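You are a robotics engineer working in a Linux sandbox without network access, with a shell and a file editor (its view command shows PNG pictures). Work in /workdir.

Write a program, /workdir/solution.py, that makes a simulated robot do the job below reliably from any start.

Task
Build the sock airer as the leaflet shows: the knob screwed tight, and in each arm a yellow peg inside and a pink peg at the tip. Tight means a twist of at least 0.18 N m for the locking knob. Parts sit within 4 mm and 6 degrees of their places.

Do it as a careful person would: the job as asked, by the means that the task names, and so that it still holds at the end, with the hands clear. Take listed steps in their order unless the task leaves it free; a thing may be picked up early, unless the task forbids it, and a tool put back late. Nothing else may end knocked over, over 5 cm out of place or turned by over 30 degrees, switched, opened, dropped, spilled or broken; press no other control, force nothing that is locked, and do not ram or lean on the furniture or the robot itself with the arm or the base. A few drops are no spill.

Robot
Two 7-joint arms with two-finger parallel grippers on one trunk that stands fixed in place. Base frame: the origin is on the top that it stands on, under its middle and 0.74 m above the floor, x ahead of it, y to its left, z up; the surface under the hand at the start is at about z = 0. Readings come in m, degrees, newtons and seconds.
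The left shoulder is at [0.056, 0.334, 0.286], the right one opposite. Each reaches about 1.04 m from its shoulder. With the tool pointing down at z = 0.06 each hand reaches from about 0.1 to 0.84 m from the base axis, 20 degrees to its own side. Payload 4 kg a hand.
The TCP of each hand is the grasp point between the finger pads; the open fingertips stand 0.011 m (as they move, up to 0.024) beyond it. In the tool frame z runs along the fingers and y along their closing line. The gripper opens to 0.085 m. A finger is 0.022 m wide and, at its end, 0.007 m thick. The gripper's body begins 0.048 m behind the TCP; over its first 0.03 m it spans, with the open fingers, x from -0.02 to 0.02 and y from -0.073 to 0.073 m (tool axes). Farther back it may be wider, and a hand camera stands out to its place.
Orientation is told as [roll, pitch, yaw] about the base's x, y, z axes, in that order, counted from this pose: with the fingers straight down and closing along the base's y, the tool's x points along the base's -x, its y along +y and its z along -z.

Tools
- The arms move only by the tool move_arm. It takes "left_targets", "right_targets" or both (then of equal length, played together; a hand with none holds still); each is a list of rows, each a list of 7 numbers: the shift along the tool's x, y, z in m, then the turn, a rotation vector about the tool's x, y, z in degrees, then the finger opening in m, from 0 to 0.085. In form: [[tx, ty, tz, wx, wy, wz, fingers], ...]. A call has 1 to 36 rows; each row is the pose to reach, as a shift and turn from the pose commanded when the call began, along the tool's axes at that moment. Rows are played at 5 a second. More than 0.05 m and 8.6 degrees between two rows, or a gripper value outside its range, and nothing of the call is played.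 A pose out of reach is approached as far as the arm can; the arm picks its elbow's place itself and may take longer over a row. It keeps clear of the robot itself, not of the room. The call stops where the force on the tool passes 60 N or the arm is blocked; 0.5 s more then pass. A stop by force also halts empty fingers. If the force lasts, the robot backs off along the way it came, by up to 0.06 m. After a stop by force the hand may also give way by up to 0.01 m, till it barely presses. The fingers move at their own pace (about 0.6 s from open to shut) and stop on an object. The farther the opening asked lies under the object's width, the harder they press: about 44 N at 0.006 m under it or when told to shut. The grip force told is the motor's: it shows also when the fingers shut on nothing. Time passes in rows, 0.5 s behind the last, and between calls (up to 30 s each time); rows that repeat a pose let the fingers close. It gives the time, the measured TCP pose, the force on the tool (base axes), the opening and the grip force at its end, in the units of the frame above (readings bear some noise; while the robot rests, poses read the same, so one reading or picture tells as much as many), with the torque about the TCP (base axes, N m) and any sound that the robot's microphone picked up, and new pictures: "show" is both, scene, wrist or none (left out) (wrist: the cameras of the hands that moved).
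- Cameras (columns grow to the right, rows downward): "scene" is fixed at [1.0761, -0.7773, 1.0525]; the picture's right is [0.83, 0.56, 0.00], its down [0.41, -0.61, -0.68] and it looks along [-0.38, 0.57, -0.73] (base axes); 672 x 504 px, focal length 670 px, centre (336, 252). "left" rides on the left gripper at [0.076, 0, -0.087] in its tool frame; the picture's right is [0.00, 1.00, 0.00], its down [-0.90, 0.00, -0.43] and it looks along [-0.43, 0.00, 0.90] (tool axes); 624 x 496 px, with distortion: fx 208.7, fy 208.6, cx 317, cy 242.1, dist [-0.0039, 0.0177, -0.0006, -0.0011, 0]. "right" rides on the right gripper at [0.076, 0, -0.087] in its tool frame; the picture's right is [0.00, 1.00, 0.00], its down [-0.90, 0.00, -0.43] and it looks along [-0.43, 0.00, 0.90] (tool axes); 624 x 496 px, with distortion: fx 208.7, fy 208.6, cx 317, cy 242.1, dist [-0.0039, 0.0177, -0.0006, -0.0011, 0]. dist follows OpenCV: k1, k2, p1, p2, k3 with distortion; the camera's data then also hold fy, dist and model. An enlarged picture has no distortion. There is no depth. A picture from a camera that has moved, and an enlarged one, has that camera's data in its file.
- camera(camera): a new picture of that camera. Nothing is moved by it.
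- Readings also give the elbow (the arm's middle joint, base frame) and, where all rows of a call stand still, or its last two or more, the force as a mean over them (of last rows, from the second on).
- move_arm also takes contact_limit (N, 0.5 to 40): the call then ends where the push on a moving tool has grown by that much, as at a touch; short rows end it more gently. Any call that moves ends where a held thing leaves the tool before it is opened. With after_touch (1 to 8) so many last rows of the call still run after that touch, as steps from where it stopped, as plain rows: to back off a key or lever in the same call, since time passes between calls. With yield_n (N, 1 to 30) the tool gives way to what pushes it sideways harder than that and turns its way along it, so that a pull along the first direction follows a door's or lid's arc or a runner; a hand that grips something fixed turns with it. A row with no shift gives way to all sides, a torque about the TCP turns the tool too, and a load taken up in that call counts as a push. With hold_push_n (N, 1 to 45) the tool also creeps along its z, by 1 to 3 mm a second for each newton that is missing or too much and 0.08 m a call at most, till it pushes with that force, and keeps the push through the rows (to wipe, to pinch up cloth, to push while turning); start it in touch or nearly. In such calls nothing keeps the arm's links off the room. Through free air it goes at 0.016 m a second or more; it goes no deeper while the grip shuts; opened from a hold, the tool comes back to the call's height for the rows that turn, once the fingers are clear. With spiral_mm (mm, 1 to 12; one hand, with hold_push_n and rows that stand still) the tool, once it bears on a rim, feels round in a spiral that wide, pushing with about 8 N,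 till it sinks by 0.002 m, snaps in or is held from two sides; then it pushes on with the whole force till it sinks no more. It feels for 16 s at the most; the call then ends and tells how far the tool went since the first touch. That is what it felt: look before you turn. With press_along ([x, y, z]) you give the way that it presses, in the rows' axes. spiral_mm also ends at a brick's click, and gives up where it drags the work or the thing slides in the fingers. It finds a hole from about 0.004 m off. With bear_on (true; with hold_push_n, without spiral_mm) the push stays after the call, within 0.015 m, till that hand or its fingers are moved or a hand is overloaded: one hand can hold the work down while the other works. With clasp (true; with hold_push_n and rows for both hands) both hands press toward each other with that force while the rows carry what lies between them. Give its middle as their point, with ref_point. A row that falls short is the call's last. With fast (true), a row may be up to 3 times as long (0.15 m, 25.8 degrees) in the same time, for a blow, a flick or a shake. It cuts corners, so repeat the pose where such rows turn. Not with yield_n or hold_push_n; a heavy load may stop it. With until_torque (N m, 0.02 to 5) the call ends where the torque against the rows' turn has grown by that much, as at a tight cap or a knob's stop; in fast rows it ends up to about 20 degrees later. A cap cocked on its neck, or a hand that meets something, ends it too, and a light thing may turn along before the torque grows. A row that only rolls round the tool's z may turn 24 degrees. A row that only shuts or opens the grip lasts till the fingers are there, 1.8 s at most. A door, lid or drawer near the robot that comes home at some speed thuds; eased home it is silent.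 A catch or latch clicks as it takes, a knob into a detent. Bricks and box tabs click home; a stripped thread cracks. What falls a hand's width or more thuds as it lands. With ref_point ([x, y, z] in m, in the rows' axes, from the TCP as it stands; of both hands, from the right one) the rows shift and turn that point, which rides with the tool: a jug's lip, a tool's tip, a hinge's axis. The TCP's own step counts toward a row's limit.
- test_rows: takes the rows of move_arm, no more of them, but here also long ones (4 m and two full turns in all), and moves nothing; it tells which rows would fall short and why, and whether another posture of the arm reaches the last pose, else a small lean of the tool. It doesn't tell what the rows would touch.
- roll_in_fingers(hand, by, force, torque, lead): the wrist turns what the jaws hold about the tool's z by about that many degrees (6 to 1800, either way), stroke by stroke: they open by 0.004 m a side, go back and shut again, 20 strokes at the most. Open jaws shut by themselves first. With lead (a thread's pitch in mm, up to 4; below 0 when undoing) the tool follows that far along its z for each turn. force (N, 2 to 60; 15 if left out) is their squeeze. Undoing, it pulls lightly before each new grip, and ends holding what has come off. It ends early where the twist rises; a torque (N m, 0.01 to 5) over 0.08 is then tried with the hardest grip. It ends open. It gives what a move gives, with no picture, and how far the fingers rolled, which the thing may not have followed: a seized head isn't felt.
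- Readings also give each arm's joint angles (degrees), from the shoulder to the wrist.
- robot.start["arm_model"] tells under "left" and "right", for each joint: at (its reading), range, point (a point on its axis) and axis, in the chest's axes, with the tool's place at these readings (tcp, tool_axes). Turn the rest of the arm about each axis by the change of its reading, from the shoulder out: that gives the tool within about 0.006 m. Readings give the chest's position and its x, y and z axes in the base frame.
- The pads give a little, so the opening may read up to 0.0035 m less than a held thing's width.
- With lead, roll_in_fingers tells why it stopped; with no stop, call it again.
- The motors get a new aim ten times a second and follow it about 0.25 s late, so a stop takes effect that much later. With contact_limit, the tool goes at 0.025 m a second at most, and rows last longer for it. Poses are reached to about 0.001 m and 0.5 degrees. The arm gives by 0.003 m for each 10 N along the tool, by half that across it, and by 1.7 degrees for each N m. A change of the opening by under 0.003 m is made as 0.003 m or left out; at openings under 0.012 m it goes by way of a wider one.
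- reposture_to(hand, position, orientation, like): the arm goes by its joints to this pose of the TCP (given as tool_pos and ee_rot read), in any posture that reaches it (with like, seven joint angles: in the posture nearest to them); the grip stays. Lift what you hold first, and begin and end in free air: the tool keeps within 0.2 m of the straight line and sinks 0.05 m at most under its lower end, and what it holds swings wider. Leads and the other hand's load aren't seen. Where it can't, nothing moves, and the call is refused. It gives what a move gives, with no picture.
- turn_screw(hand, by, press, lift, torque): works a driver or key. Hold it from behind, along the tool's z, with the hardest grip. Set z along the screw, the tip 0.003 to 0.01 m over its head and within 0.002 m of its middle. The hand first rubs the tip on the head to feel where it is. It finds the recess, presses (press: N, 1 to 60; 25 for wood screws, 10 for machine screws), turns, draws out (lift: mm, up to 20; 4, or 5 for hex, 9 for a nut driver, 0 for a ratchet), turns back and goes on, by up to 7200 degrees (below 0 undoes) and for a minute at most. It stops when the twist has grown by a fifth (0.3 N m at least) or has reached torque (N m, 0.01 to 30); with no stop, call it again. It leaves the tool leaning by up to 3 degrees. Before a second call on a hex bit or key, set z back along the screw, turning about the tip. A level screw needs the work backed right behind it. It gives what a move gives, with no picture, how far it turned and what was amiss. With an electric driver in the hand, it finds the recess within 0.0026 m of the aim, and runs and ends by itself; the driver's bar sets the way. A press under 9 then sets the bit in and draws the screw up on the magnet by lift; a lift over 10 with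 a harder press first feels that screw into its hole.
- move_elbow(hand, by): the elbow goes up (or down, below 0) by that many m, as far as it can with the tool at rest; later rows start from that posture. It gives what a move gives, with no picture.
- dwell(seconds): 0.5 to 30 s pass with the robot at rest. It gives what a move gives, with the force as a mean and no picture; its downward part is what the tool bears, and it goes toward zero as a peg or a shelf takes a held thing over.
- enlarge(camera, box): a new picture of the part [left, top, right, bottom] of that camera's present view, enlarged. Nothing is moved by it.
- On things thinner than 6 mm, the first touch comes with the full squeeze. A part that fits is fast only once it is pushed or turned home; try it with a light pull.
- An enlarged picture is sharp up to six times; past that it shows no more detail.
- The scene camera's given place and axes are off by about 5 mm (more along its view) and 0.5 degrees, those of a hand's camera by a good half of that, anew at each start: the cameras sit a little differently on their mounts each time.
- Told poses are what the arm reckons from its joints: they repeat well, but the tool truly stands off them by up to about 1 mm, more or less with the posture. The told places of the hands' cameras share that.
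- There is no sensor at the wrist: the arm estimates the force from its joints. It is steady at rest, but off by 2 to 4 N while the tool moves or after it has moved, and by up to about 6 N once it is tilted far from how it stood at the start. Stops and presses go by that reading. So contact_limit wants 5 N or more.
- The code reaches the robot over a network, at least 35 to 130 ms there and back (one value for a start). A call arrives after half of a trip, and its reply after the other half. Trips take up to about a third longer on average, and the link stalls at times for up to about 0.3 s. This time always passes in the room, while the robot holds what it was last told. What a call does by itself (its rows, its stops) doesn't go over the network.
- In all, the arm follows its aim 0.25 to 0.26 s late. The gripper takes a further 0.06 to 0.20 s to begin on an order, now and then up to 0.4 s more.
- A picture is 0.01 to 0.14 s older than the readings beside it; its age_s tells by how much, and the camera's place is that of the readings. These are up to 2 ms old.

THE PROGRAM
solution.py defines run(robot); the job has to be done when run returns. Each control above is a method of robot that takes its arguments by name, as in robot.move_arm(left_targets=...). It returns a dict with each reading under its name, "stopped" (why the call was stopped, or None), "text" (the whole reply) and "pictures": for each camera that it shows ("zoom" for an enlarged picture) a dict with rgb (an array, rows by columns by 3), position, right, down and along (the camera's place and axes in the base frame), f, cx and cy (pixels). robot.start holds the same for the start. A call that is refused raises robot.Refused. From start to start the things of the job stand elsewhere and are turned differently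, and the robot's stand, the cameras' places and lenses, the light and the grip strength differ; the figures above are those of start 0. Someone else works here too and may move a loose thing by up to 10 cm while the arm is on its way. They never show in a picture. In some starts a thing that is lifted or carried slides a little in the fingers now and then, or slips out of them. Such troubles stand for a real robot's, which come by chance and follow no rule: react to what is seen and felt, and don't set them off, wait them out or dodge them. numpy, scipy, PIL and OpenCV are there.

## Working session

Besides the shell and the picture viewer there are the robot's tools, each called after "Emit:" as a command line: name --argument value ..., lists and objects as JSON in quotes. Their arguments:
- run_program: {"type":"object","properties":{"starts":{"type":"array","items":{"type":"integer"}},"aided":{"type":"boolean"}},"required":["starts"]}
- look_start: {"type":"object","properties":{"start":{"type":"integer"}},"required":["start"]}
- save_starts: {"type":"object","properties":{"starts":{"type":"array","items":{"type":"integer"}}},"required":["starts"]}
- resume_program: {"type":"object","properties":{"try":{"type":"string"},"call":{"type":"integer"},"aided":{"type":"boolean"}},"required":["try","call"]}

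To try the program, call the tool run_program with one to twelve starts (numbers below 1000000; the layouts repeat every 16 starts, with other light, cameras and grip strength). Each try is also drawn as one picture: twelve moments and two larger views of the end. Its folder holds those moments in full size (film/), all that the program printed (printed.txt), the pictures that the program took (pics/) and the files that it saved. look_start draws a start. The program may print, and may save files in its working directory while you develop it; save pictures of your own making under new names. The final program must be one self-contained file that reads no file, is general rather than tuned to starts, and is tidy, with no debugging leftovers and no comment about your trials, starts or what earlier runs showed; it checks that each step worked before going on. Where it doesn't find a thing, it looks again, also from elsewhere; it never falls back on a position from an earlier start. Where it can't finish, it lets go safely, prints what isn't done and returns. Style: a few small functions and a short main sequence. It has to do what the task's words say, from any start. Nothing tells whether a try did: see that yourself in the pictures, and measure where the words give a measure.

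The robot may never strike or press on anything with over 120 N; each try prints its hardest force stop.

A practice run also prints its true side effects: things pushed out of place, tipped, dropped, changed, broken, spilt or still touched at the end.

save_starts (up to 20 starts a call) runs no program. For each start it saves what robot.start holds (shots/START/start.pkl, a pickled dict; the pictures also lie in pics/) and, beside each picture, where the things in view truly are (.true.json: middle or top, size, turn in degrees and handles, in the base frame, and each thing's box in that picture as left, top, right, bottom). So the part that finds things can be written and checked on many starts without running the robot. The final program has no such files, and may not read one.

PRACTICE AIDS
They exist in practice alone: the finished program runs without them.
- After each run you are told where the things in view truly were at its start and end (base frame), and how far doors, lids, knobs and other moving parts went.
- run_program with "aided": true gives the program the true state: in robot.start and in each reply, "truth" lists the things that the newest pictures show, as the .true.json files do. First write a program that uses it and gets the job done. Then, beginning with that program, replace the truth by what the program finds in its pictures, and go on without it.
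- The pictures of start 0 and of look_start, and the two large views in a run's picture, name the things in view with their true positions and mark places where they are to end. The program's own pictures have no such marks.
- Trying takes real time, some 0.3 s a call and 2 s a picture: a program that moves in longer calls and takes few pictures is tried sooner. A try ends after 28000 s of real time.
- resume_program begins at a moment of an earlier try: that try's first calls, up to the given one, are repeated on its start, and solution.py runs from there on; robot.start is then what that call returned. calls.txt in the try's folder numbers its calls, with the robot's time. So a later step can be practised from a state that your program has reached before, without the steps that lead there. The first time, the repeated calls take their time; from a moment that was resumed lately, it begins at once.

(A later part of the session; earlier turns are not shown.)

View /workdir/tmp/a.png

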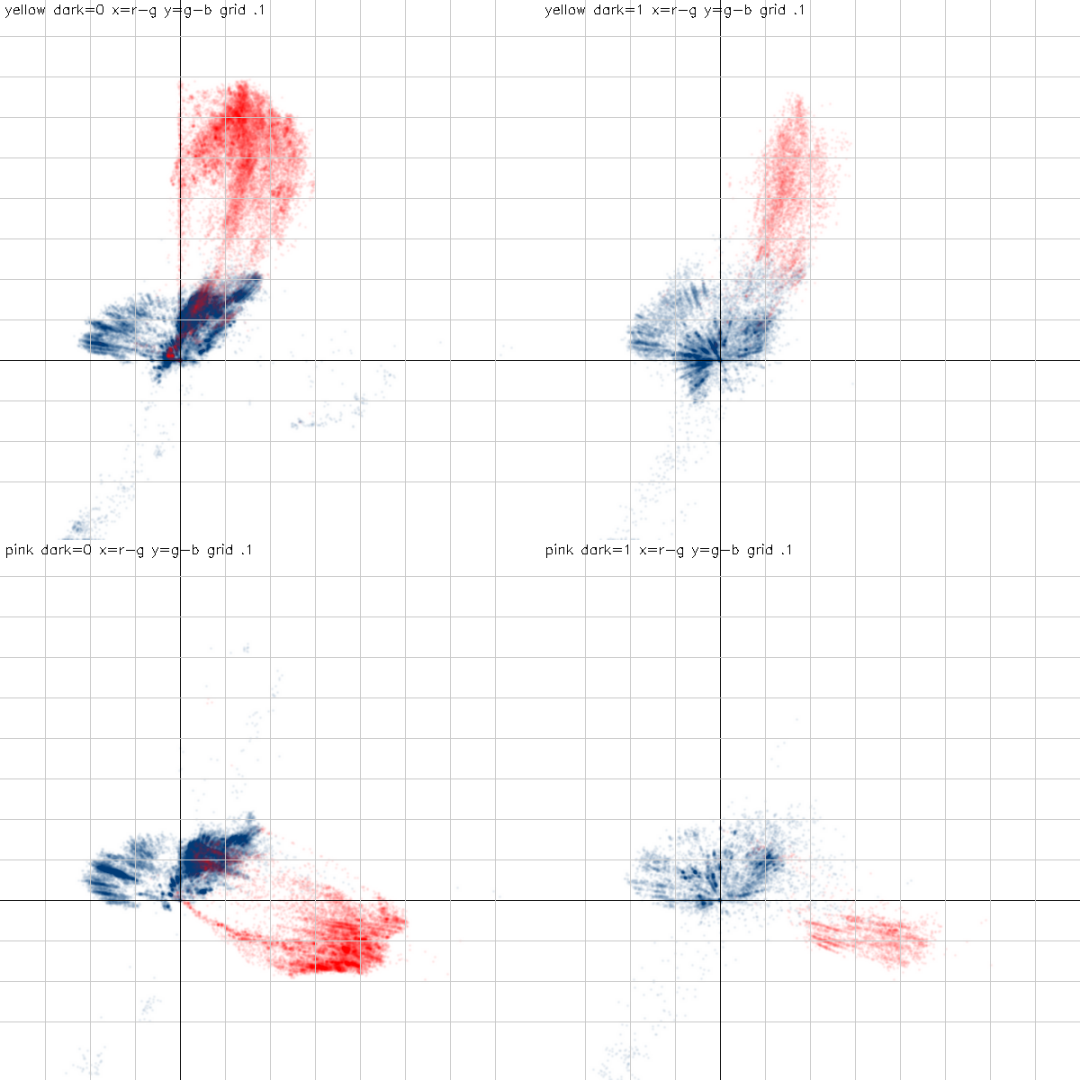

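```bash
cd /workdir && ls && wc -l src/* && cat src/00_head.py src/10_geometry.py src/15_models.py
```

```text
build.py
dev.py
exp
mkstate.py
mont.py
pics
runs
shots
showlog.py
sl.py
solution.py
src
start0
sub.py
tmp
tr.sh
   23 src/00_head.py
  189 src/10_geometry.py
   78 src/15_models.py
  262 src/20_vision.py
   94 src/30_kinematics.py
  209 src/40_hand.py
   87 src/45_parts.py
  185 src/50_search.py
  201 src/60_plan.py
  277 src/70_room.py
  220 src/80_handling.py
   66 src/90_main.py
 1891 total
"""Builds the sock airer: hub, six arms, locking knob, six yellow and six pink pegs.

Every thing is a solid model that is fitted to the edges in the hand cameras' pictures. A part is
gripped where there is room, passed to the other hand if it lies the wrong way up, measured against
its seat in one picture, pushed home and looked at again. Poses are 4 x 4 matrices in the base frame,
in metres; the models' dimensions are in millimetres.
"""
import contextlib
import itertools
from collections import namedtuple
from functools import cached_property, lru_cache

import cv2
import numpy as np
from scipy import ndimage
from scipy.spatial import ConvexHull
from scipy.spatial.transform import Rotation

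MM = 0.001
X, Y, Z = np.eye(3)
DOWN = np.diag([-1.0, 1.0, -1.0])


# ---------------------------------------------------------------- rigid motions

def turn(axis, degrees):
    """Rotation matrix about an axis."""
    return cv2.Rodrigues(unit(axis) * np.radians(degrees))[0]


def rotvec(R):
    return Rotation.from_matrix(R).as_rotvec()


def unit(v):
    v = np.asarray(v, float)
    return v / np.maximum(np.linalg.norm(v, axis=-1, keepdims=True), 1e-12)


def pose(position=(0, 0, 0), R=np.eye(3)):
    T = np.eye(4)
    T[:3, :3], T[:3, 3] = R, position
    return T


def upright(position, yaw=0.0):
    return pose(position, turn(Z, yaw))


def levelled(T, z):
    """The pose set upright at a height."""
    return upright((*T[:2, 3], z), yaw_of(T))


def pointing(position, z):
    """Some pose whose z axis has the given direction."""
    z = unit(z)
    y = unit(np.cross(z, X if abs(z[0]) < 0.9 else Y))
    return pose(position, np.c_[np.cross(y, z), y, z])


def inverse(T):
    return pose(-T[:3, :3].T @ T[:3, 3], T[:3, :3].T)


def apply(T, points):
    return np.asarray(points) @ T[:3, :3].T + T[:3, 3]


def shifted(T, by):
    """The pose moved by a vector of the base frame."""
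    return pose(T[:3, 3] + by, T[:3, :3])


def nudged(T, x):
    """The pose shifted by x[:3] and turned about its own origin by x[3:], in base axes."""
    return pose(T[:3, 3] + x[:3], cv2.Rodrigues(np.array(x[3:], float))[0] @ T[:3, :3])


def difference(A, B):
    """The nudge that takes pose B to pose A."""
    return np.r_[A[:3, 3] - B[:3, 3], rotvec(A[:3, :3] @ B[:3, :3].T)]


def gap(A, B):
    """Distance in metres and angle in degrees between two poses."""
    x = difference(A, B)
    return np.linalg.norm(x[:3]), np.degrees(np.linalg.norm(x[3:]))


def yaw_of(T):
    return np.degrees(np.arctan2(T[1, 0], T[0, 0]))


def tilt_of(T):
    return np.degrees(np.arccos(np.clip(T[2, 2], -1, 1)))


# ---------------------------------------------------------------- solids

Edges = namedtuple("Edges", "points along n1 n2 sharp")


class Solid:
    """A union of convex pieces, each given by its corners in mm.

    Rims are the outlines of holes in flat faces, counter-clockwise as seen from outside.
    """

    def __init__(self, pieces, rims=(), step=2.0):
        self.hulls = [ConvexHull(np.asarray(piece) * MM) for piece in pieces]
        self.rims, self.step = [np.asarray(rim) * MM for rim in rims], step * MM
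        planes = [np.unique(hull.equations.round(6), axis=0) for hull in self.hulls]
        self.planes = np.vstack(planes)
        self.first_plane = np.cumsum([0] + [len(p) for p in planes[:-1]])
        self.corners = np.vstack([hull.points[hull.vertices] for hull in self.hulls])
        self.middle, self.half = (self.corners.min(axis=0) + self.corners.max(axis=0)) / 2, np.ptp(self.corners, axis=0) / 2
        self.radius = np.linalg.norm(self.corners - self.middle, axis=1).max()

    def distance(self, points):
        """Signed distance of points from the solid; outside it is a lower bound."""
        height = points @ self.planes[:, :3].T + self.planes[:, 3]
        return np.maximum.reduceat(height, self.first_plane, axis=1).min(axis=1)

    def nearest(self, points, limit):
        """The least distance of the points from the solid, up to a limit."""
        points = points[np.all(np.abs(points - self.middle) < self.half + max(limit, 0), axis=1)]
        return min(limit, self.distance(points).min()) if len(points) else limit

    def hides(self, points, eye, margin=0.0):
        """Whether the solid, grown by a margin, lies between each point and the eye."""
        height = points @ self.planes[:, :3].T + self.planes[:, 3] - margin
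        slope = (eye - points) @ self.planes[:, :3].T
        slope[np.abs(slope) < 1e-12] = 1e-12
        crossing = -height / slope
        enter = np.maximum.reduceat(np.where(slope < 0, crossing, 0.0), self.first_plane, axis=1)
        leave = np.minimum.reduceat(np.where(slope > 0, crossing, 1.0), self.first_plane, axis=1)
        return np.any(np.minimum(leave, 1.0) > np.maximum(enter, 0.0), axis=1)

    def _sample(self, lines):
        rows = []
        for a, b, n1, n2 in lines:
            count = int(np.ceil(np.linalg.norm(b - a) / self.step))
            rows += [np.r_[a + (b - a) * (k + 0.5) / count, (b - a) / count, n1, n2] for k in range(count)]
        return np.array(rows).reshape(-1, 4, 3)

    @cached_property
    def edges(self):
        """Points along the outer edges, each with its stretch of edge and the two faces' normals."""
        lines = []
        for hull in self.hulls:
            normals = hull.equations[:, :3]
            for i, k in np.ndindex(hull.neighbors.shape):
                j = hull.neighbors[i, k]
                if i < j and normals[i] @ normals[j] < 0.99999:
                    lines.append((*hull.points[np.delete(hull.simplices[i], k)], normals[i], normals[j]))
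        rows = self._sample(lines)
        points, _, n1, n2 = rows.transpose(1, 0, 2)
        free = np.minimum(self.distance(points + MM * (0.2 * n1 - 0.05 * n2)),
                          self.distance(points + MM * (0.2 * n2 - 0.05 * n1))) > 0
        sharp = np.sum(n1 * n2, axis=1)[free] < np.cos(np.radians(35))
        rims = self._sample((a, b, *[unit(np.cross(rim[1] - rim[0], rim[2] - rim[1]))] * 2)
                            for rim in self.rims for a, b in zip(rim, np.roll(rim, -1, axis=0)))
        return Edges(*np.vstack([rows[free], rims]).transpose(1, 0, 2), np.r_[sharp, np.ones(len(rims), bool)])

    @cached_property
    def skin(self):
        """Corners and edge points, thinned out: they stand for the solid in tests for room."""
        points = np.vstack([self.corners, self.edges.points])
        return points[np.sort(np.unique(np.round(points / self.step), axis=0, return_index=True)[1])]


def rect(x0, x1, half_y, z):
    return np.array([[x0, -half_y, z], [x1, -half_y, z], [x1, half_y, z], [x0, half_y, z]], float)


def box(x0, x1, y0, y1, z0, z1):
    return np.array([[x, y, z] for x in (x0, x1) for y in (y0, y1) for z in (z0, z1)], float)


def loft(*sections):
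    """Corners of a stack of rectangles (x0, x1, half_y, z)."""
    return np.vstack([rect(*section) for section in sections])


def lathe(*profile, sides=24):
    """Corners of a stack of regular polygons (radius, z); a hexagon's radius goes to its flats."""
    angle = (np.arange(sides) + 0.5) * 2 * np.pi / sides
    scale = 1 / np.cos(np.pi / 6) if sides == 6 else 1.0
    return np.vstack([np.c_[scale * r * np.cos(angle), scale * r * np.sin(angle), np.full(sides, z)]
                      for r, z in profile])


def rounded(corners, radius):
    """Corners of a box with rounded edges."""
    octant = [[np.cos(a) * np.cos(e), np.sin(a) * np.cos(e), np.sin(e)]
              for e in np.radians([0, 30, 60]) for a in np.radians([0, 30, 60, 90])] + [Z]
    outward = np.sign(corners - corners.mean(axis=0))
    return np.vstack([c + radius * s * (np.array(octant) - 1) for c, s in zip(corners, outward)])


def sixfold(corners):
    return [corners @ turn(Z, 60 * k).T for k in range(6)]


def tray(half_x, half_y):
    """Floor and four walls."""
    return [box(-half_x + 3, half_x - 3, -half_y + 3, half_y - 3, 0, 4)] + [
        piece * flip for flip in (1, [-1, -1, 1])
        for piece in (box(half_x - 5, half_x, -half_y, half_y, 3, 14), box(-half_x, half_x, half_y - 5, half_y, 3, 14))]


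# ---------------------------------------------------------------- the things

COLLAR_TOP, STUD_TOP, HUB_HEIGHT, BAR_HEIGHT, SOCKET_RADIUS = 104.6, 154.4, 26.0, 10.0, 22.75
INNER_HOLE, OUTER_HOLE = 49.9, 91.8
SLOTS = [(x, y) for x in (-5, 40, 85) for y in (-66, -22, 22, 66)]
HOLDER_TOP = 38.0

STAND_PIECES = [lathe((78, 0), (79.4, 0.8), (80, 2.4), (80, 8.4), (79.4, 9.8), (78, 10.4), (9, 16.4), sides=48),
                lathe((9, 12), (9, 102)), lathe((15, 100.6), (15, COLLAR_TOP)),
                lathe((7.5, 104.4), (7.5, 127.8), (5.5, 130.4), sides=6), lathe((4, 129), (4, 152.4), (3, STUD_TOP))]
STAND, HEXAGON, STUD = Solid(STAND_PIECES), Solid(STAND_PIECES[3:4], step=1), Solid(STAND_PIECES[4:], step=1)
HUB = Solid([lathe((15.25, 0), (15.25, HUB_HEIGHT), sides=6)] + sixfold(box(12, 30.75, -8, 8, 0, HUB_HEIGHT)),
            [lathe((7.8, HUB_HEIGHT), sides=6), lathe((7.8, 0), sides=6)[::-1]]
            + sixfold(rect(SOCKET_RADIUS - 6.5, SOCKET_RADIUS + 6.5, 6.5, HUB_HEIGHT)))
ARM = Solid([[[x, side * y, z] for x, y in ((-6, 7), (36, 9.5), (101.8, 9.5), (106.8, 5))
              for side in (-1, 1) for z in (0, BAR_HEIGHT)],
             loft((-5, 5, 5, 1), (-5, 5, 5, -18), (-3.55, 3.55, 3.55, -21))],
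            [rect(x - 7.1, x + 7.1, 4.6, z)[::way] for x in (INNER_HOLE, OUTER_HOLE)
             for z, way in ((BAR_HEIGHT, 1), (0, -1))])
KNOB = Solid([lathe((27, 0), (27, 4), sides=48), lathe((16.5, 1), (16.5, 22), (12, 26), sides=32)])
PEG = Solid([rounded(box(-10.5, 10.5, -6, 6, 0, 15), 2),
             loft((-6.5, 6.5, 4, 1), (-6.5, 6.5, 4, -24), (-3.55, 3.55, 2.75, -33))], step=1.5)
PEG_TRAY = Solid(tray(137.5, 112.5) + [box(-26, 106, -90, 90, 3, HOLDER_TOP)],
                 [rect(x - 4.6, x + 4.6, 7.1, HOLDER_TOP) + [0, y, 0] for x, y in SLOTS], step=6)
ARM_TRAY = Solid(tray(147.5, 97.5) + [box(-130, 130, y - 4, y + 4, 3, 28) for y in (-30, 50)], step=6)
LEAFLET = Solid([loft((-195, 2, 210, 0), (-160, -150, 210, 265))], step=10)
COLUMN, UPPER_ARM, FOREARM = (Solid([lathe((radius, -40), (radius, length + 40), sides=10)], step=20)
                              for radius, length in ((52, 286), (58, 421), (55, 314)))


def fingertip(opening):
    """How far the fingertips stand beyond the TCP, in mm, at an opening in mm."""
    return 24 - 57.15 + np.sqrt(57.15 ** 2 - (opening / 2 - 5.85) ** 2)


@lru_cache(maxsize=None)
def gripper(opening):
    """The hand in its tool frame at an opening in whole mm: fingers, palm, cameras and wrist."""
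    tip, y = fingertip(opening), opening / 2
    finger = [box(-11, 11, y, y + 6.5, tip - 37.5, tip),
              np.vstack([box(-7.5, 7.5, y + 6, y + 11, tip - 38, tip - 6), box(-7.5, 7.5, y + 6, y + 13.5, tip - 38, tip - 11)]),
              np.vstack([box(-14, 14, y, y + 16, tip - 38, tip - 36), box(-14, 14, y, y + 31, tip - 52, tip - 46)]),
              np.vstack([box(-14, 14, y + 18, y + 31, tip - 52, tip - 48), box(-14, 14, 45, 68, -95, -70)]),
              np.vstack([box(-18, 18, y, y + 14, tip - 48, tip - 44), box(-20, 20, 6, 20, -88, -70)])]
    body = [loft((-18, 18, 18, -49), (-20, 20, 42, -80), (-20, 20, 42, -100)),
            lathe((34, -98), (40, -108), (40, -290), sides=10), box(-53, -28, -15, 15, -120, -83),
            box(36, 82, -46, 46, -160, -136), loft((72, 97, 13, -104), (36, 75, 13, -128), (84, 88, 13, -92))]
    return Solid(finger + [piece * [1, -1, 1] for piece in finger] + body, step=5)


class Body:
    """A thing in the room: its solid, its pose and, where it has a telling one, its colour."""

    def __init__(self, solid, T, colour=None):
        self.solid, self.T, self.colour = solid, T, colour

    @property
    def middle(self):
        return apply(self.T, self.solid.middle)

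    @property
    def bottom(self):
        return apply(self.T, self.solid.corners)[:, 2].min()

    def at(self, T):
        return Body(self.solid, T, self.colour)


def clearance(body, others, limit):
    """The least distance from a body to the others and to the table, up to a limit."""
    least, local = min(limit, body.bottom), inverse(body.T)
    for other in others:
        D = local @ other.T
        outside = np.maximum(np.abs(apply(D, other.solid.middle) - body.solid.middle) - body.solid.half, 0)
        if np.linalg.norm(outside) < other.solid.radius + limit:
            least = body.solid.nearest(apply(D, other.solid.skin), least)
            least = other.solid.nearest(apply(inverse(D), body.solid.skin), least)
    return least
```

```bash
cd /workdir && cat src/20_vision.py src/30_kinematics.py
```

```text
# ---------------------------------------------------------------- pictures and model fitting

def ramp(value, low, high):
    return np.clip((value - low) / (high - low), 0, 1)


class View:
    """A picture without distortion, its camera's pose, and the hands that stood in the way."""

    def __init__(self, picture, mount=np.eye(4), hands=()):
        axes = Rotation.from_matrix(np.c_[picture["right"], picture["down"], picture["along"]]).as_matrix()
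        self.told = pose(picture["position"], axes)
        self.T, self.hands = self.told @ mount, list(hands)
        self.f, self.centre = picture["f"], np.array([picture["cx"], picture["cy"]]) - 0.5
        self.image = cv2.GaussianBlur(picture["rgb"].astype(np.float32), (0, 0), 0.8)
        self.size = np.array(self.image.shape[1::-1])
        self.tints, self.ridge_maps = {}, {}

    @property
    def eye(self):
        return self.T[:3, 3]

    def project(self, points):
        p = apply(inverse(self.T), points)
        return self.f * p[..., :2] / np.maximum(p[..., 2:], 1e-3) + self.centre

    def shows(self, uv, border=4):
        return np.all((uv > border) & (uv < self.size - 1 - border), axis=-1)

    def pixels_per_mm(self, point):
        return self.f * MM / np.linalg.norm(point - self.eye)

    def rays(self, uv):
        uv = np.asarray(uv, float)
        return unit(np.concatenate([(uv - self.centre) / self.f, np.ones_like(uv[..., :1])], axis=-1) @ self.T[:3, :3].T)

    def ground(self, uv, z):
        """Where the pixels' rays come down to a height."""
        rays = self.rays(uv)
        return self.eye + rays * (z - self.eye[2]) / np.minimum(rays[..., 2:], -0.05)

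    def cover(self, bodies, margin):
        """A coarse mask of the pixels whose view of the table the bodies block."""
        uv = np.stack(np.meshgrid(*(np.arange(0, length, 4) + 1.5 for length in self.size)), axis=2)
        mask = hidden(self.ground(uv, 0.0).reshape(-1, 3), self.eye, bodies, margin).reshape(uv.shape[:2])
        return np.kron(mask, np.ones((4, 4), bool))[:self.size[1], :self.size[0]]

    @cached_property
    def tone(self):
        """A picture in which the green table is dark, grey things lighter and white ones lightest."""
        r, g = np.log(self.image[..., 0] + 12), np.log(self.image[..., 1] + 12)
        return r + 1.5 * np.minimum(r - g, 0.1)

    def ridges(self, slack):
        """At half size and for twelve directions: how surely an edge runs that way within slack pixels."""
        if slack not in self.ridge_maps:
            small = cv2.pyrDown(self.image)
            gx, gy = (cv2.Sobel(small, -1, *order) / (8 * (small.mean(axis=2, keepdims=True) + 40)) for order in ((1, 0), (0, 1)))
            whole = np.sum(gx ** 2 + gy ** 2, axis=2) + 1e-9
            across = [np.sum((gx * np.cos(a) - gy * np.sin(a)) ** 2, axis=2) for a in np.radians(np.arange(0, 180, 15))]
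            sure = [ramp(part / whole, 0.8, 0.93) * whole / (whole + 0.05 ** 2) for part in across]
            self.ridge_maps[slack] = np.array([cv2.GaussianBlur(cv2.dilate(layer, np.ones((3, 3)), iterations=slack // 2),
                                                                (0, 0), 0.5 + slack / 3) for layer in sure])
        return self.ridge_maps[slack]

    def tint(self, colour):
        """For each pixel, from 0 to 1, how surely it has that colour."""
        if colour not in self.tints:
            r, g, b = np.moveaxis(self.image / (self.image.max(axis=2, keepdims=True) + 12), 2, 0)
            tint = {"yellow": lambda: ramp(np.minimum(r + 0.05, g + 0.1) - b, 0.33, 0.43),
                    "pink": lambda: ramp(np.minimum(r - g, r + b - 2 * g), 0.07, 0.12),
                    "blue": lambda: ramp(b - np.maximum(r, g), 0.1, 0.22)}[colour]().astype(np.float32)
            glare = self.image.min(axis=2) > 205
            self.tints[colour] = np.where(glare, cv2.morphologyEx(tint, cv2.MORPH_CLOSE, np.ones((9, 9))), tint)
        return self.tints[colour]


def sample(image, uv):
    uv = uv.astype(np.float32)
    return cv2.remap(image, uv[..., 0], uv[..., 1], cv2.INTER_LINEAR, borderMode=cv2.BORDER_REPLICATE)


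def hidden(points, eye, bodies, margin=0.5 * MM):
    """Whether any of the bodies lies between each point and the eye."""
    result = np.zeros(len(points), bool)
    rays = points - eye
    for body in bodies:
        along = np.clip((rays @ (body.middle - eye)) / np.sum(rays * rays, axis=1), 0, 1)
        near = np.linalg.norm(eye + along[:, None] * rays - body.middle, axis=1) < body.solid.radius + margin
        near &= ~result
        if near.any():
            local = inverse(body.T)
            result[near] = body.solid.hides(apply(local, points[near]), apply(local, eye), margin)
    return result


def visible_edges(body, view, others):
    """The body's edge points that the view should show, and which of them are on an outline."""
    edges, eye = body.solid.edges, apply(inverse(body.T), view.eye)
    sight = unit(eye - edges.points)
    face1, face2 = np.sum(sight * edges.n1, axis=1), np.sum(sight * edges.n2, axis=1)
    outline = face1 * face2 < 0
    i = np.flatnonzero(outline | (edges.sharp & (np.minimum(face1, face2) > 0.08)))
    i = i[view.shows(view.project(apply(body.T, edges.points[i])))]
    i = i[~body.solid.hides(edges.points[i], eye, -0.03 * MM)]
    i = i[~hidden(apply(body.T, edges.points[i]), view.eye, [*others, *view.hands])]
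    return i, outline[i]


Match = namedtuple("Match", "slope offset weight found length normal")


def match_edges(body, view, visible, sigma):
    """Looks across each visible edge point for the picture's edge, some sigma pixels to either side.

    Gives the pixels that the point moves for a nudge of the body, the pixels that it should move,
    a weight, how well an edge was found there (0 to 1), the pixels of edge that it stands for and its normal.
    """
    (i, outline), edges, R = visible, body.solid.edges, body.T[:3, :3]
    points = apply(body.T, edges.points[i])
    uv = view.project(points)
    tangent = view.project(points + edges.along[i] @ R.T) - uv
    length, tangent = np.linalg.norm(tangent, axis=1), unit(tangent)
    normal = tangent[:, ::-1] * [-1, 1]
    local = apply(inverse(view.T), points)
    slope = np.c_[normal, -np.sum(normal * local[:, :2], axis=1) / local[:, 2]] @ view.T[:3, :3].T
    slope *= view.f / local[:, 2:]
    outward = np.where(np.sum(slope * ((edges.n1 + edges.n2)[i] @ R.T), axis=1) < 0, -1, 1)[:, None]
    normal, slope = normal * outward, slope * outward

    steps = np.arange(-int(2.5 * sigma + 4), int(2.5 * sigma + 4) + 1)
    line = uv[:, None] + steps[:, None] * normal[:, None]
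    profile = sum(sample(view.image, line + k * tangent[:, None]) for k in (-1.5, 0, 1.5)) / 3
    gradient = np.linalg.norm(profile[:, 2:] - profile[:, :-2], axis=2) / 2
    before, here, after = gradient[:, :-2], gradient[:, 1:-1], gradient[:, 2:]
    peak = (here >= before) & (here > after)
    offset = steps[2:-2] + peak * 0.5 * (before - after) / np.minimum(before - 2 * here + after, -1e-6)
    contrast = (here / (profile[:, 2:-2].mean(axis=2) + 40)) ** 2
    found = contrast / (contrast + 0.025 ** 2)
    if body.colour:
        tint = sample(view.tint(body.colour), line)
        inner, outer = tint[:, :-4], tint[:, 4:]
        found = np.where(outline[:, None], np.maximum(found * (0.1 + 0.9 * inner) * (1 - 0.4 * outer), inner - outer),
                         found * (0.1 + 0.9 * np.maximum(inner, outer)))
    found = found * peak * np.exp(-0.5 * (offset / sigma) ** 2)
    best = np.arange(len(i)), found.argmax(axis=1)
    length = np.minimum(length, 20) * np.where(outline, 1.0, 0.6)
    return Match(np.c_[slope, np.cross(points - body.T[:3, 3], slope)], offset[best],
                 found[best] * length / (8 * sigma ** 2), found[best], length, normal)


def robust_step(slope, offset, weight, sigma, stiffness, pull):
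    """The nudge that best explains the edge offsets, against a spring that pulls to the prior pose."""
    x = np.zeros(slope.shape[1])
    for k in range(3):
        w = weight / (1 + ((offset - slope @ x) / (sigma * (1.5, 0.8, 0.5)[k])) ** 2)
        x = np.linalg.solve(slope.T @ (slope * w[:, None]) + stiffness, slope.T @ (w * offset) + stiffness @ pull)
    return x


def spring(mm, degrees, axes=np.eye(3)):
    """Stiffness of a prior on a pose, from its spread along and about the given axes."""
    spread = np.r_[np.broadcast_to(mm, 3) * MM, np.radians(np.broadcast_to(degrees, 3))]
    both = np.kron(np.eye(2), axes)
    return both @ np.diag(spread ** -2.0) @ both.T


def search_widths(first, last):
    count = int(np.ceil(np.log(first / last) / np.log(1.6)))
    return [first, *np.geomspace(first, last, count + 1), last]


class Fit(namedtuple("Fit", "T score seen weakest", defaults=(0, 0, 0))):
    """A pose, the share of visible edges found there, the mm of edge in view, and the share in the weakest direction."""

    @property
    def evidence(self):
        return (self.score - 0.35) * self.seen


def slide(body, view, others, reach, count=1):
    """Slides the body across the view, by up to reach (mm), to places where its edges roughly meet the picture's."""
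    (i, outline), edges, scale = visible_edges(body, view, others), body.solid.edges, view.pixels_per_mm(body.middle)
    if not len(i):
        return []
    uv, ahead = (view.project(apply(body.T, edges.points[i] + k * edges.along[i])) for k in (0, 1))
    way = np.rint(np.arctan2(*(ahead - uv).T) / np.pi * 12).astype(int) % 12
    length = np.linalg.norm(ahead - uv, axis=1) / scale * np.where(outline, 1.0, 0.6)
    shifts = np.array(list(itertools.product(np.arange(-reach, reach + 0.1, 1.25), repeat=2)))
    x, y = np.clip(np.rint((uv + scale * shifts[:, None]) / 2).astype(int), 0, view.size // 2 - 1).T
    score = length @ view.ridges(round(0.45 * scale))[way[:, None], y, x] / length.sum()
    places = []
    for _ in range(count):
        best = score.argmax()
        places.append(Fit(shifted(body.T, view.T[:3, :2] @ shifts[best] * MM), score[best], length.sum()))
        score[np.linalg.norm(shifts - shifts[best], axis=1) < 2] = 0
    return places


def fit(body, views, others=(), stiffness=spring(5, 10), search=2.0):
    """Fits the body's pose to the edges in the views, looking up to about twice search (mm) away."""
    moved, finest = body.at(body.T), 0.15 if len(views) == 1 else 0.3
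    for k, width in enumerate(search_widths(search, finest)):
        if k % 2 == 0:
            shown = [(view, visible_edges(moved, view, others)) for view in views]
            shown = [(view, visible) for view, visible in shown if len(visible[0])]
        if not shown:
            return Fit(body.T)
        scales = [view.pixels_per_mm(moved.middle) for view, _ in shown]
        sigmas = [max(width * scale, 1.2) for scale in scales]
        matches = [match_edges(moved, view, visible, sigma) for (view, visible), sigma in zip(shown, sigmas)]
        slope, offset, weight, found, length, normal = (np.concatenate(column) for column in zip(*matches))
        counts = [len(m.offset) for m in matches]
        moved.T = nudged(moved.T, robust_step(slope, offset, weight, np.repeat(sigmas, counts), stiffness,
                                              difference(body.T, moved.T)))
    shares = np.linalg.solve((normal.T * length) @ normal + 0.01 * np.eye(2), (normal.T * length * found) @ normal)
    return Fit(moved.T, found @ length / length.sum(), np.sum(length / np.repeat(scales, counts)),
               np.linalg.eigvals(shares).real.min())


def best_fit(body, starts, views, others, stiffness, search, enough=1.0):
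    """The best of the fits from several starting poses; it stops at one that is good enough."""
    fits = []
    for T in starts:
        fits.append(fit(body.at(T), views, others, stiffness, search))
        if fits[-1].score >= enough:
            break
    return max(fits, key=lambda found: found.evidence, default=Fit(body.T))


def refit(body, view, others, stiffness, reach, turns=()):
    """Fits a body that should be within reach (mm) of its pose, or of that pose turned in one of the given ways."""
    slid = [found for R in (np.eye(3), *turns) for found in
            slide(body.at(pose(body.middle, R @ body.T[:3, :3]) @ pose(-body.solid.middle)), view, others, reach, 3)]
    ray, starts = unit(body.middle - view.eye), []
    give = stiffness[:3, :3] @ ray / (ray @ stiffness[:3, :3] @ ray)
    for found in sorted(slid, key=lambda found: -found.evidence)[:5]:
        starts.append(shifted(found.T, -ray * (give @ (apply(found.T, body.solid.middle) - body.middle))))
    return best_fit(body, [body.T, *starts], [view], others, stiffness, 1.5, 0.93)


def calibrate(body, views, stiffness):
    """How a hand camera truly sits against its told place, from its views of one body at rest."""
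    mount, moved = np.eye(4), body.at(body.T)
    both = np.block([[stiffness, np.zeros((6, 6))], [np.zeros((6, 6)), spring(4, 0.3)]])
    for width in search_widths(8.0, 0.25):
        columns = []
        for view in views:
            view.T = view.told @ mount
            sigma = max(width * view.pixels_per_mm(moved.middle), 1.2)
            m = match_edges(moved, view, visible_edges(moved, view, ()), sigma)
            R, lever = view.told[:3, :3], np.cross(np.eye(3), view.eye - moved.T[:3, 3])
            carried = np.block([[R, lever @ R], [np.zeros((3, 3)), R]])
            columns.append((np.c_[m.slope, -m.slope @ carried], m.offset, m.weight, np.full(len(m.offset), sigma)))
        x = robust_step(*map(np.concatenate, zip(*columns)), both,
                        np.r_[difference(body.T, moved.T), difference(np.eye(4), mount)])
        moved.T, mount = nudged(moved.T, x[:6]), nudged(mount, x[6:])
    for view in views:
        view.T = view.told @ mount
    return mount, moved.T


# ---------------------------------------------------------------- arm kinematics

def turns(axis, radians):
    """Rotation matrices about one axis for an array of angles."""
    K = np.cross(np.eye(3), axis)
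    a = np.asarray(radians)[..., None, None]
    return np.eye(3) + np.sin(a) * K + (1 - np.cos(a)) * (K @ K)


class Kinematics:
    """Forward and inverse kinematics of one arm, for many postures at once."""

    def __init__(self, start, side):
        model = start["arm_model"][side]
        chest = pose(start["chest position"], np.array(start["chest axes"]).T)
        self.limit = np.array(model["range"], float)
        self.axes = unit(model["axis"]) @ chest[:3, :3].T
        self.points = apply(chest, model["point"])
        self.tool = chest @ pose(model["tcp"], np.array(model["tool_axes"]).T)
        tool, points, axes = self.forward(-np.array([model["at"]]))
        self.tool, self.points, self.axes = tool[0], points[0], axes[0]
        self.sign = np.sign(self.axes[:, 1] + self.axes[:, 2])
        self.shoulder = np.r_[self.points[0, :2], self.points[1, 2]]
        self.upper, self.fore, self.hand = np.diff([*self.points[[1, 3, 5], 2], self.tool[2, 3]])

    def forward(self, q):
        """Tool poses, joint places and joint axes for postures in degrees."""
        R, p = np.tile(np.eye(3), (len(q), 1, 1)), np.zeros((len(q), 3))
        points, axes = [], []
        for axis, point, angle in zip(self.axes, self.points, np.radians(q).T):
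            points.append(R @ point + p)
            axes.append(R @ axis)
            R = R @ turns(axis, angle)
            p = points[-1] - R @ point
        T = np.tile(np.eye(4), (len(q), 1, 1))
        T[:, :3, :3], T[:, :3, 3] = R, p
        return T @ self.tool, np.stack(points, 1), np.stack(axes, 1)

    def settle(self, q, T, steps=3):
        """Moves postures onto tool poses by the least joint motion, as the robot does."""
        for _ in range(steps):
            now, points, axes = self.forward(q)
            error = np.c_[T[:, :3, 3] - now[:, :3, 3], rotvec(T[:, :3, :3] @ now[:, :3, :3].transpose(0, 2, 1))]
            J = np.concatenate([np.cross(axes, now[:, None, :3, 3] - points), axes], axis=2)
            move = J @ np.linalg.solve(J.transpose(0, 2, 1) @ J + 1e-5 * np.eye(6), error[..., None])
            q = q + np.clip(np.degrees(move[..., 0]), -20, 20)
        return q

    def solve(self, T, swivel):
        """Postures for tool poses, with the elbow swung from straight up by so many degrees."""
        reach = self.wrists(T)
        length = np.clip(np.linalg.norm(reach, axis=1, keepdims=True), 0.15, self.upper + self.fore - 0.002)
        u = unit(reach)
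        up = unit(Z - u * u[:, 2:])
        out = np.cos(np.radians(swivel))[:, None] * up + np.sin(np.radians(swivel))[:, None] * np.cross(u, up)
        ahead = (self.upper ** 2 - self.fore ** 2 + length ** 2) / (2 * length)
        elbow = ahead * u + np.sqrt(self.upper ** 2 - ahead ** 2) * out
        R, q = np.tile(np.eye(3), (len(T), 1, 1)), []
        for link in (elbow, length * u - elbow, T[:, :3, 2]):
            d = np.einsum("nij,ni->nj", R, unit(link))
            way = np.where(np.sum(d[:, :2] * u[:, :2], axis=1) < -0.1 * np.hypot(d[:, 0], d[:, 1]), -1, 1) if not q else 1
            q += [np.arctan2(way * d[:, 1], way * d[:, 0]), way * np.arccos(np.clip(d[:, 2], -1, 1))]
            R = R @ turns(Z, q[-2]) @ turns(Y, q[-1])
        rest = R.transpose(0, 2, 1) @ T[:, :3, :3] @ self.tool[:3, :3].T
        q.append(np.arctan2(rest[:, 1, 0], rest[:, 0, 0]))
        return self.settle(np.degrees(np.stack(q, 1)) * self.sign, T)

    def margin(self, q, T):
        """Degrees that postures keep from the joints' ends; negative where the pose is missed."""
        missed = np.linalg.norm(self.forward(q)[0][:, :3, 3] - T[:, :3, 3], axis=1) > 0.002
        room = np.minimum(q - self.limit[:, 0], self.limit[:, 1] - q)
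        room[:, 3] = np.minimum(room[:, 3], q[:, 3] - 14)
        return np.where(missed, -90.0, room.min(axis=1))

    def wrists(self, T):
        """Where the wrist stands from the shoulder for tool poses."""
        return T[:, :3, 3] - self.hand * T[:, :3, 2] - self.shoulder

    def stretch(self, T):
        return np.linalg.norm(self.wrists(T), axis=1)

    def within(self, T, near, far):
        """Tool poses moved level, as far as needed, so that the wrist keeps between two distances."""
        wrist, moved = self.wrists(T), T.copy()
        level = np.sqrt(np.maximum(np.clip(self.stretch(T), near, far) ** 2 - wrist[:, 2] ** 2, 0.01))
        moved[:, :2, 3] += unit(wrist[:, :2]) * level[:, None] - wrist[:, :2]
        return moved

    def strain(self, T):
        """A rough cost of tool poses near the table: leaning, stretching and rolling to the wrist's end."""
        stretch, lean = self.stretch(T), np.degrees(np.arccos(np.clip(-T[:, 2, 2], -1, 1)))
        rolled = -np.sum(unit(T[:, :2, 0]) * unit(self.wrists(T)[:, :2]), axis=1)
        cost = (lean / 25) ** 2 + 4 * (ramp(rolled, 0.7, 1) + ramp(stretch, 0.66, 0.72) + ramp(-stretch, -0.33, -0.27))
        return np.where((lean > 56) | (stretch > 0.72) | (stretch < 0.27), np.inf, cost)
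```

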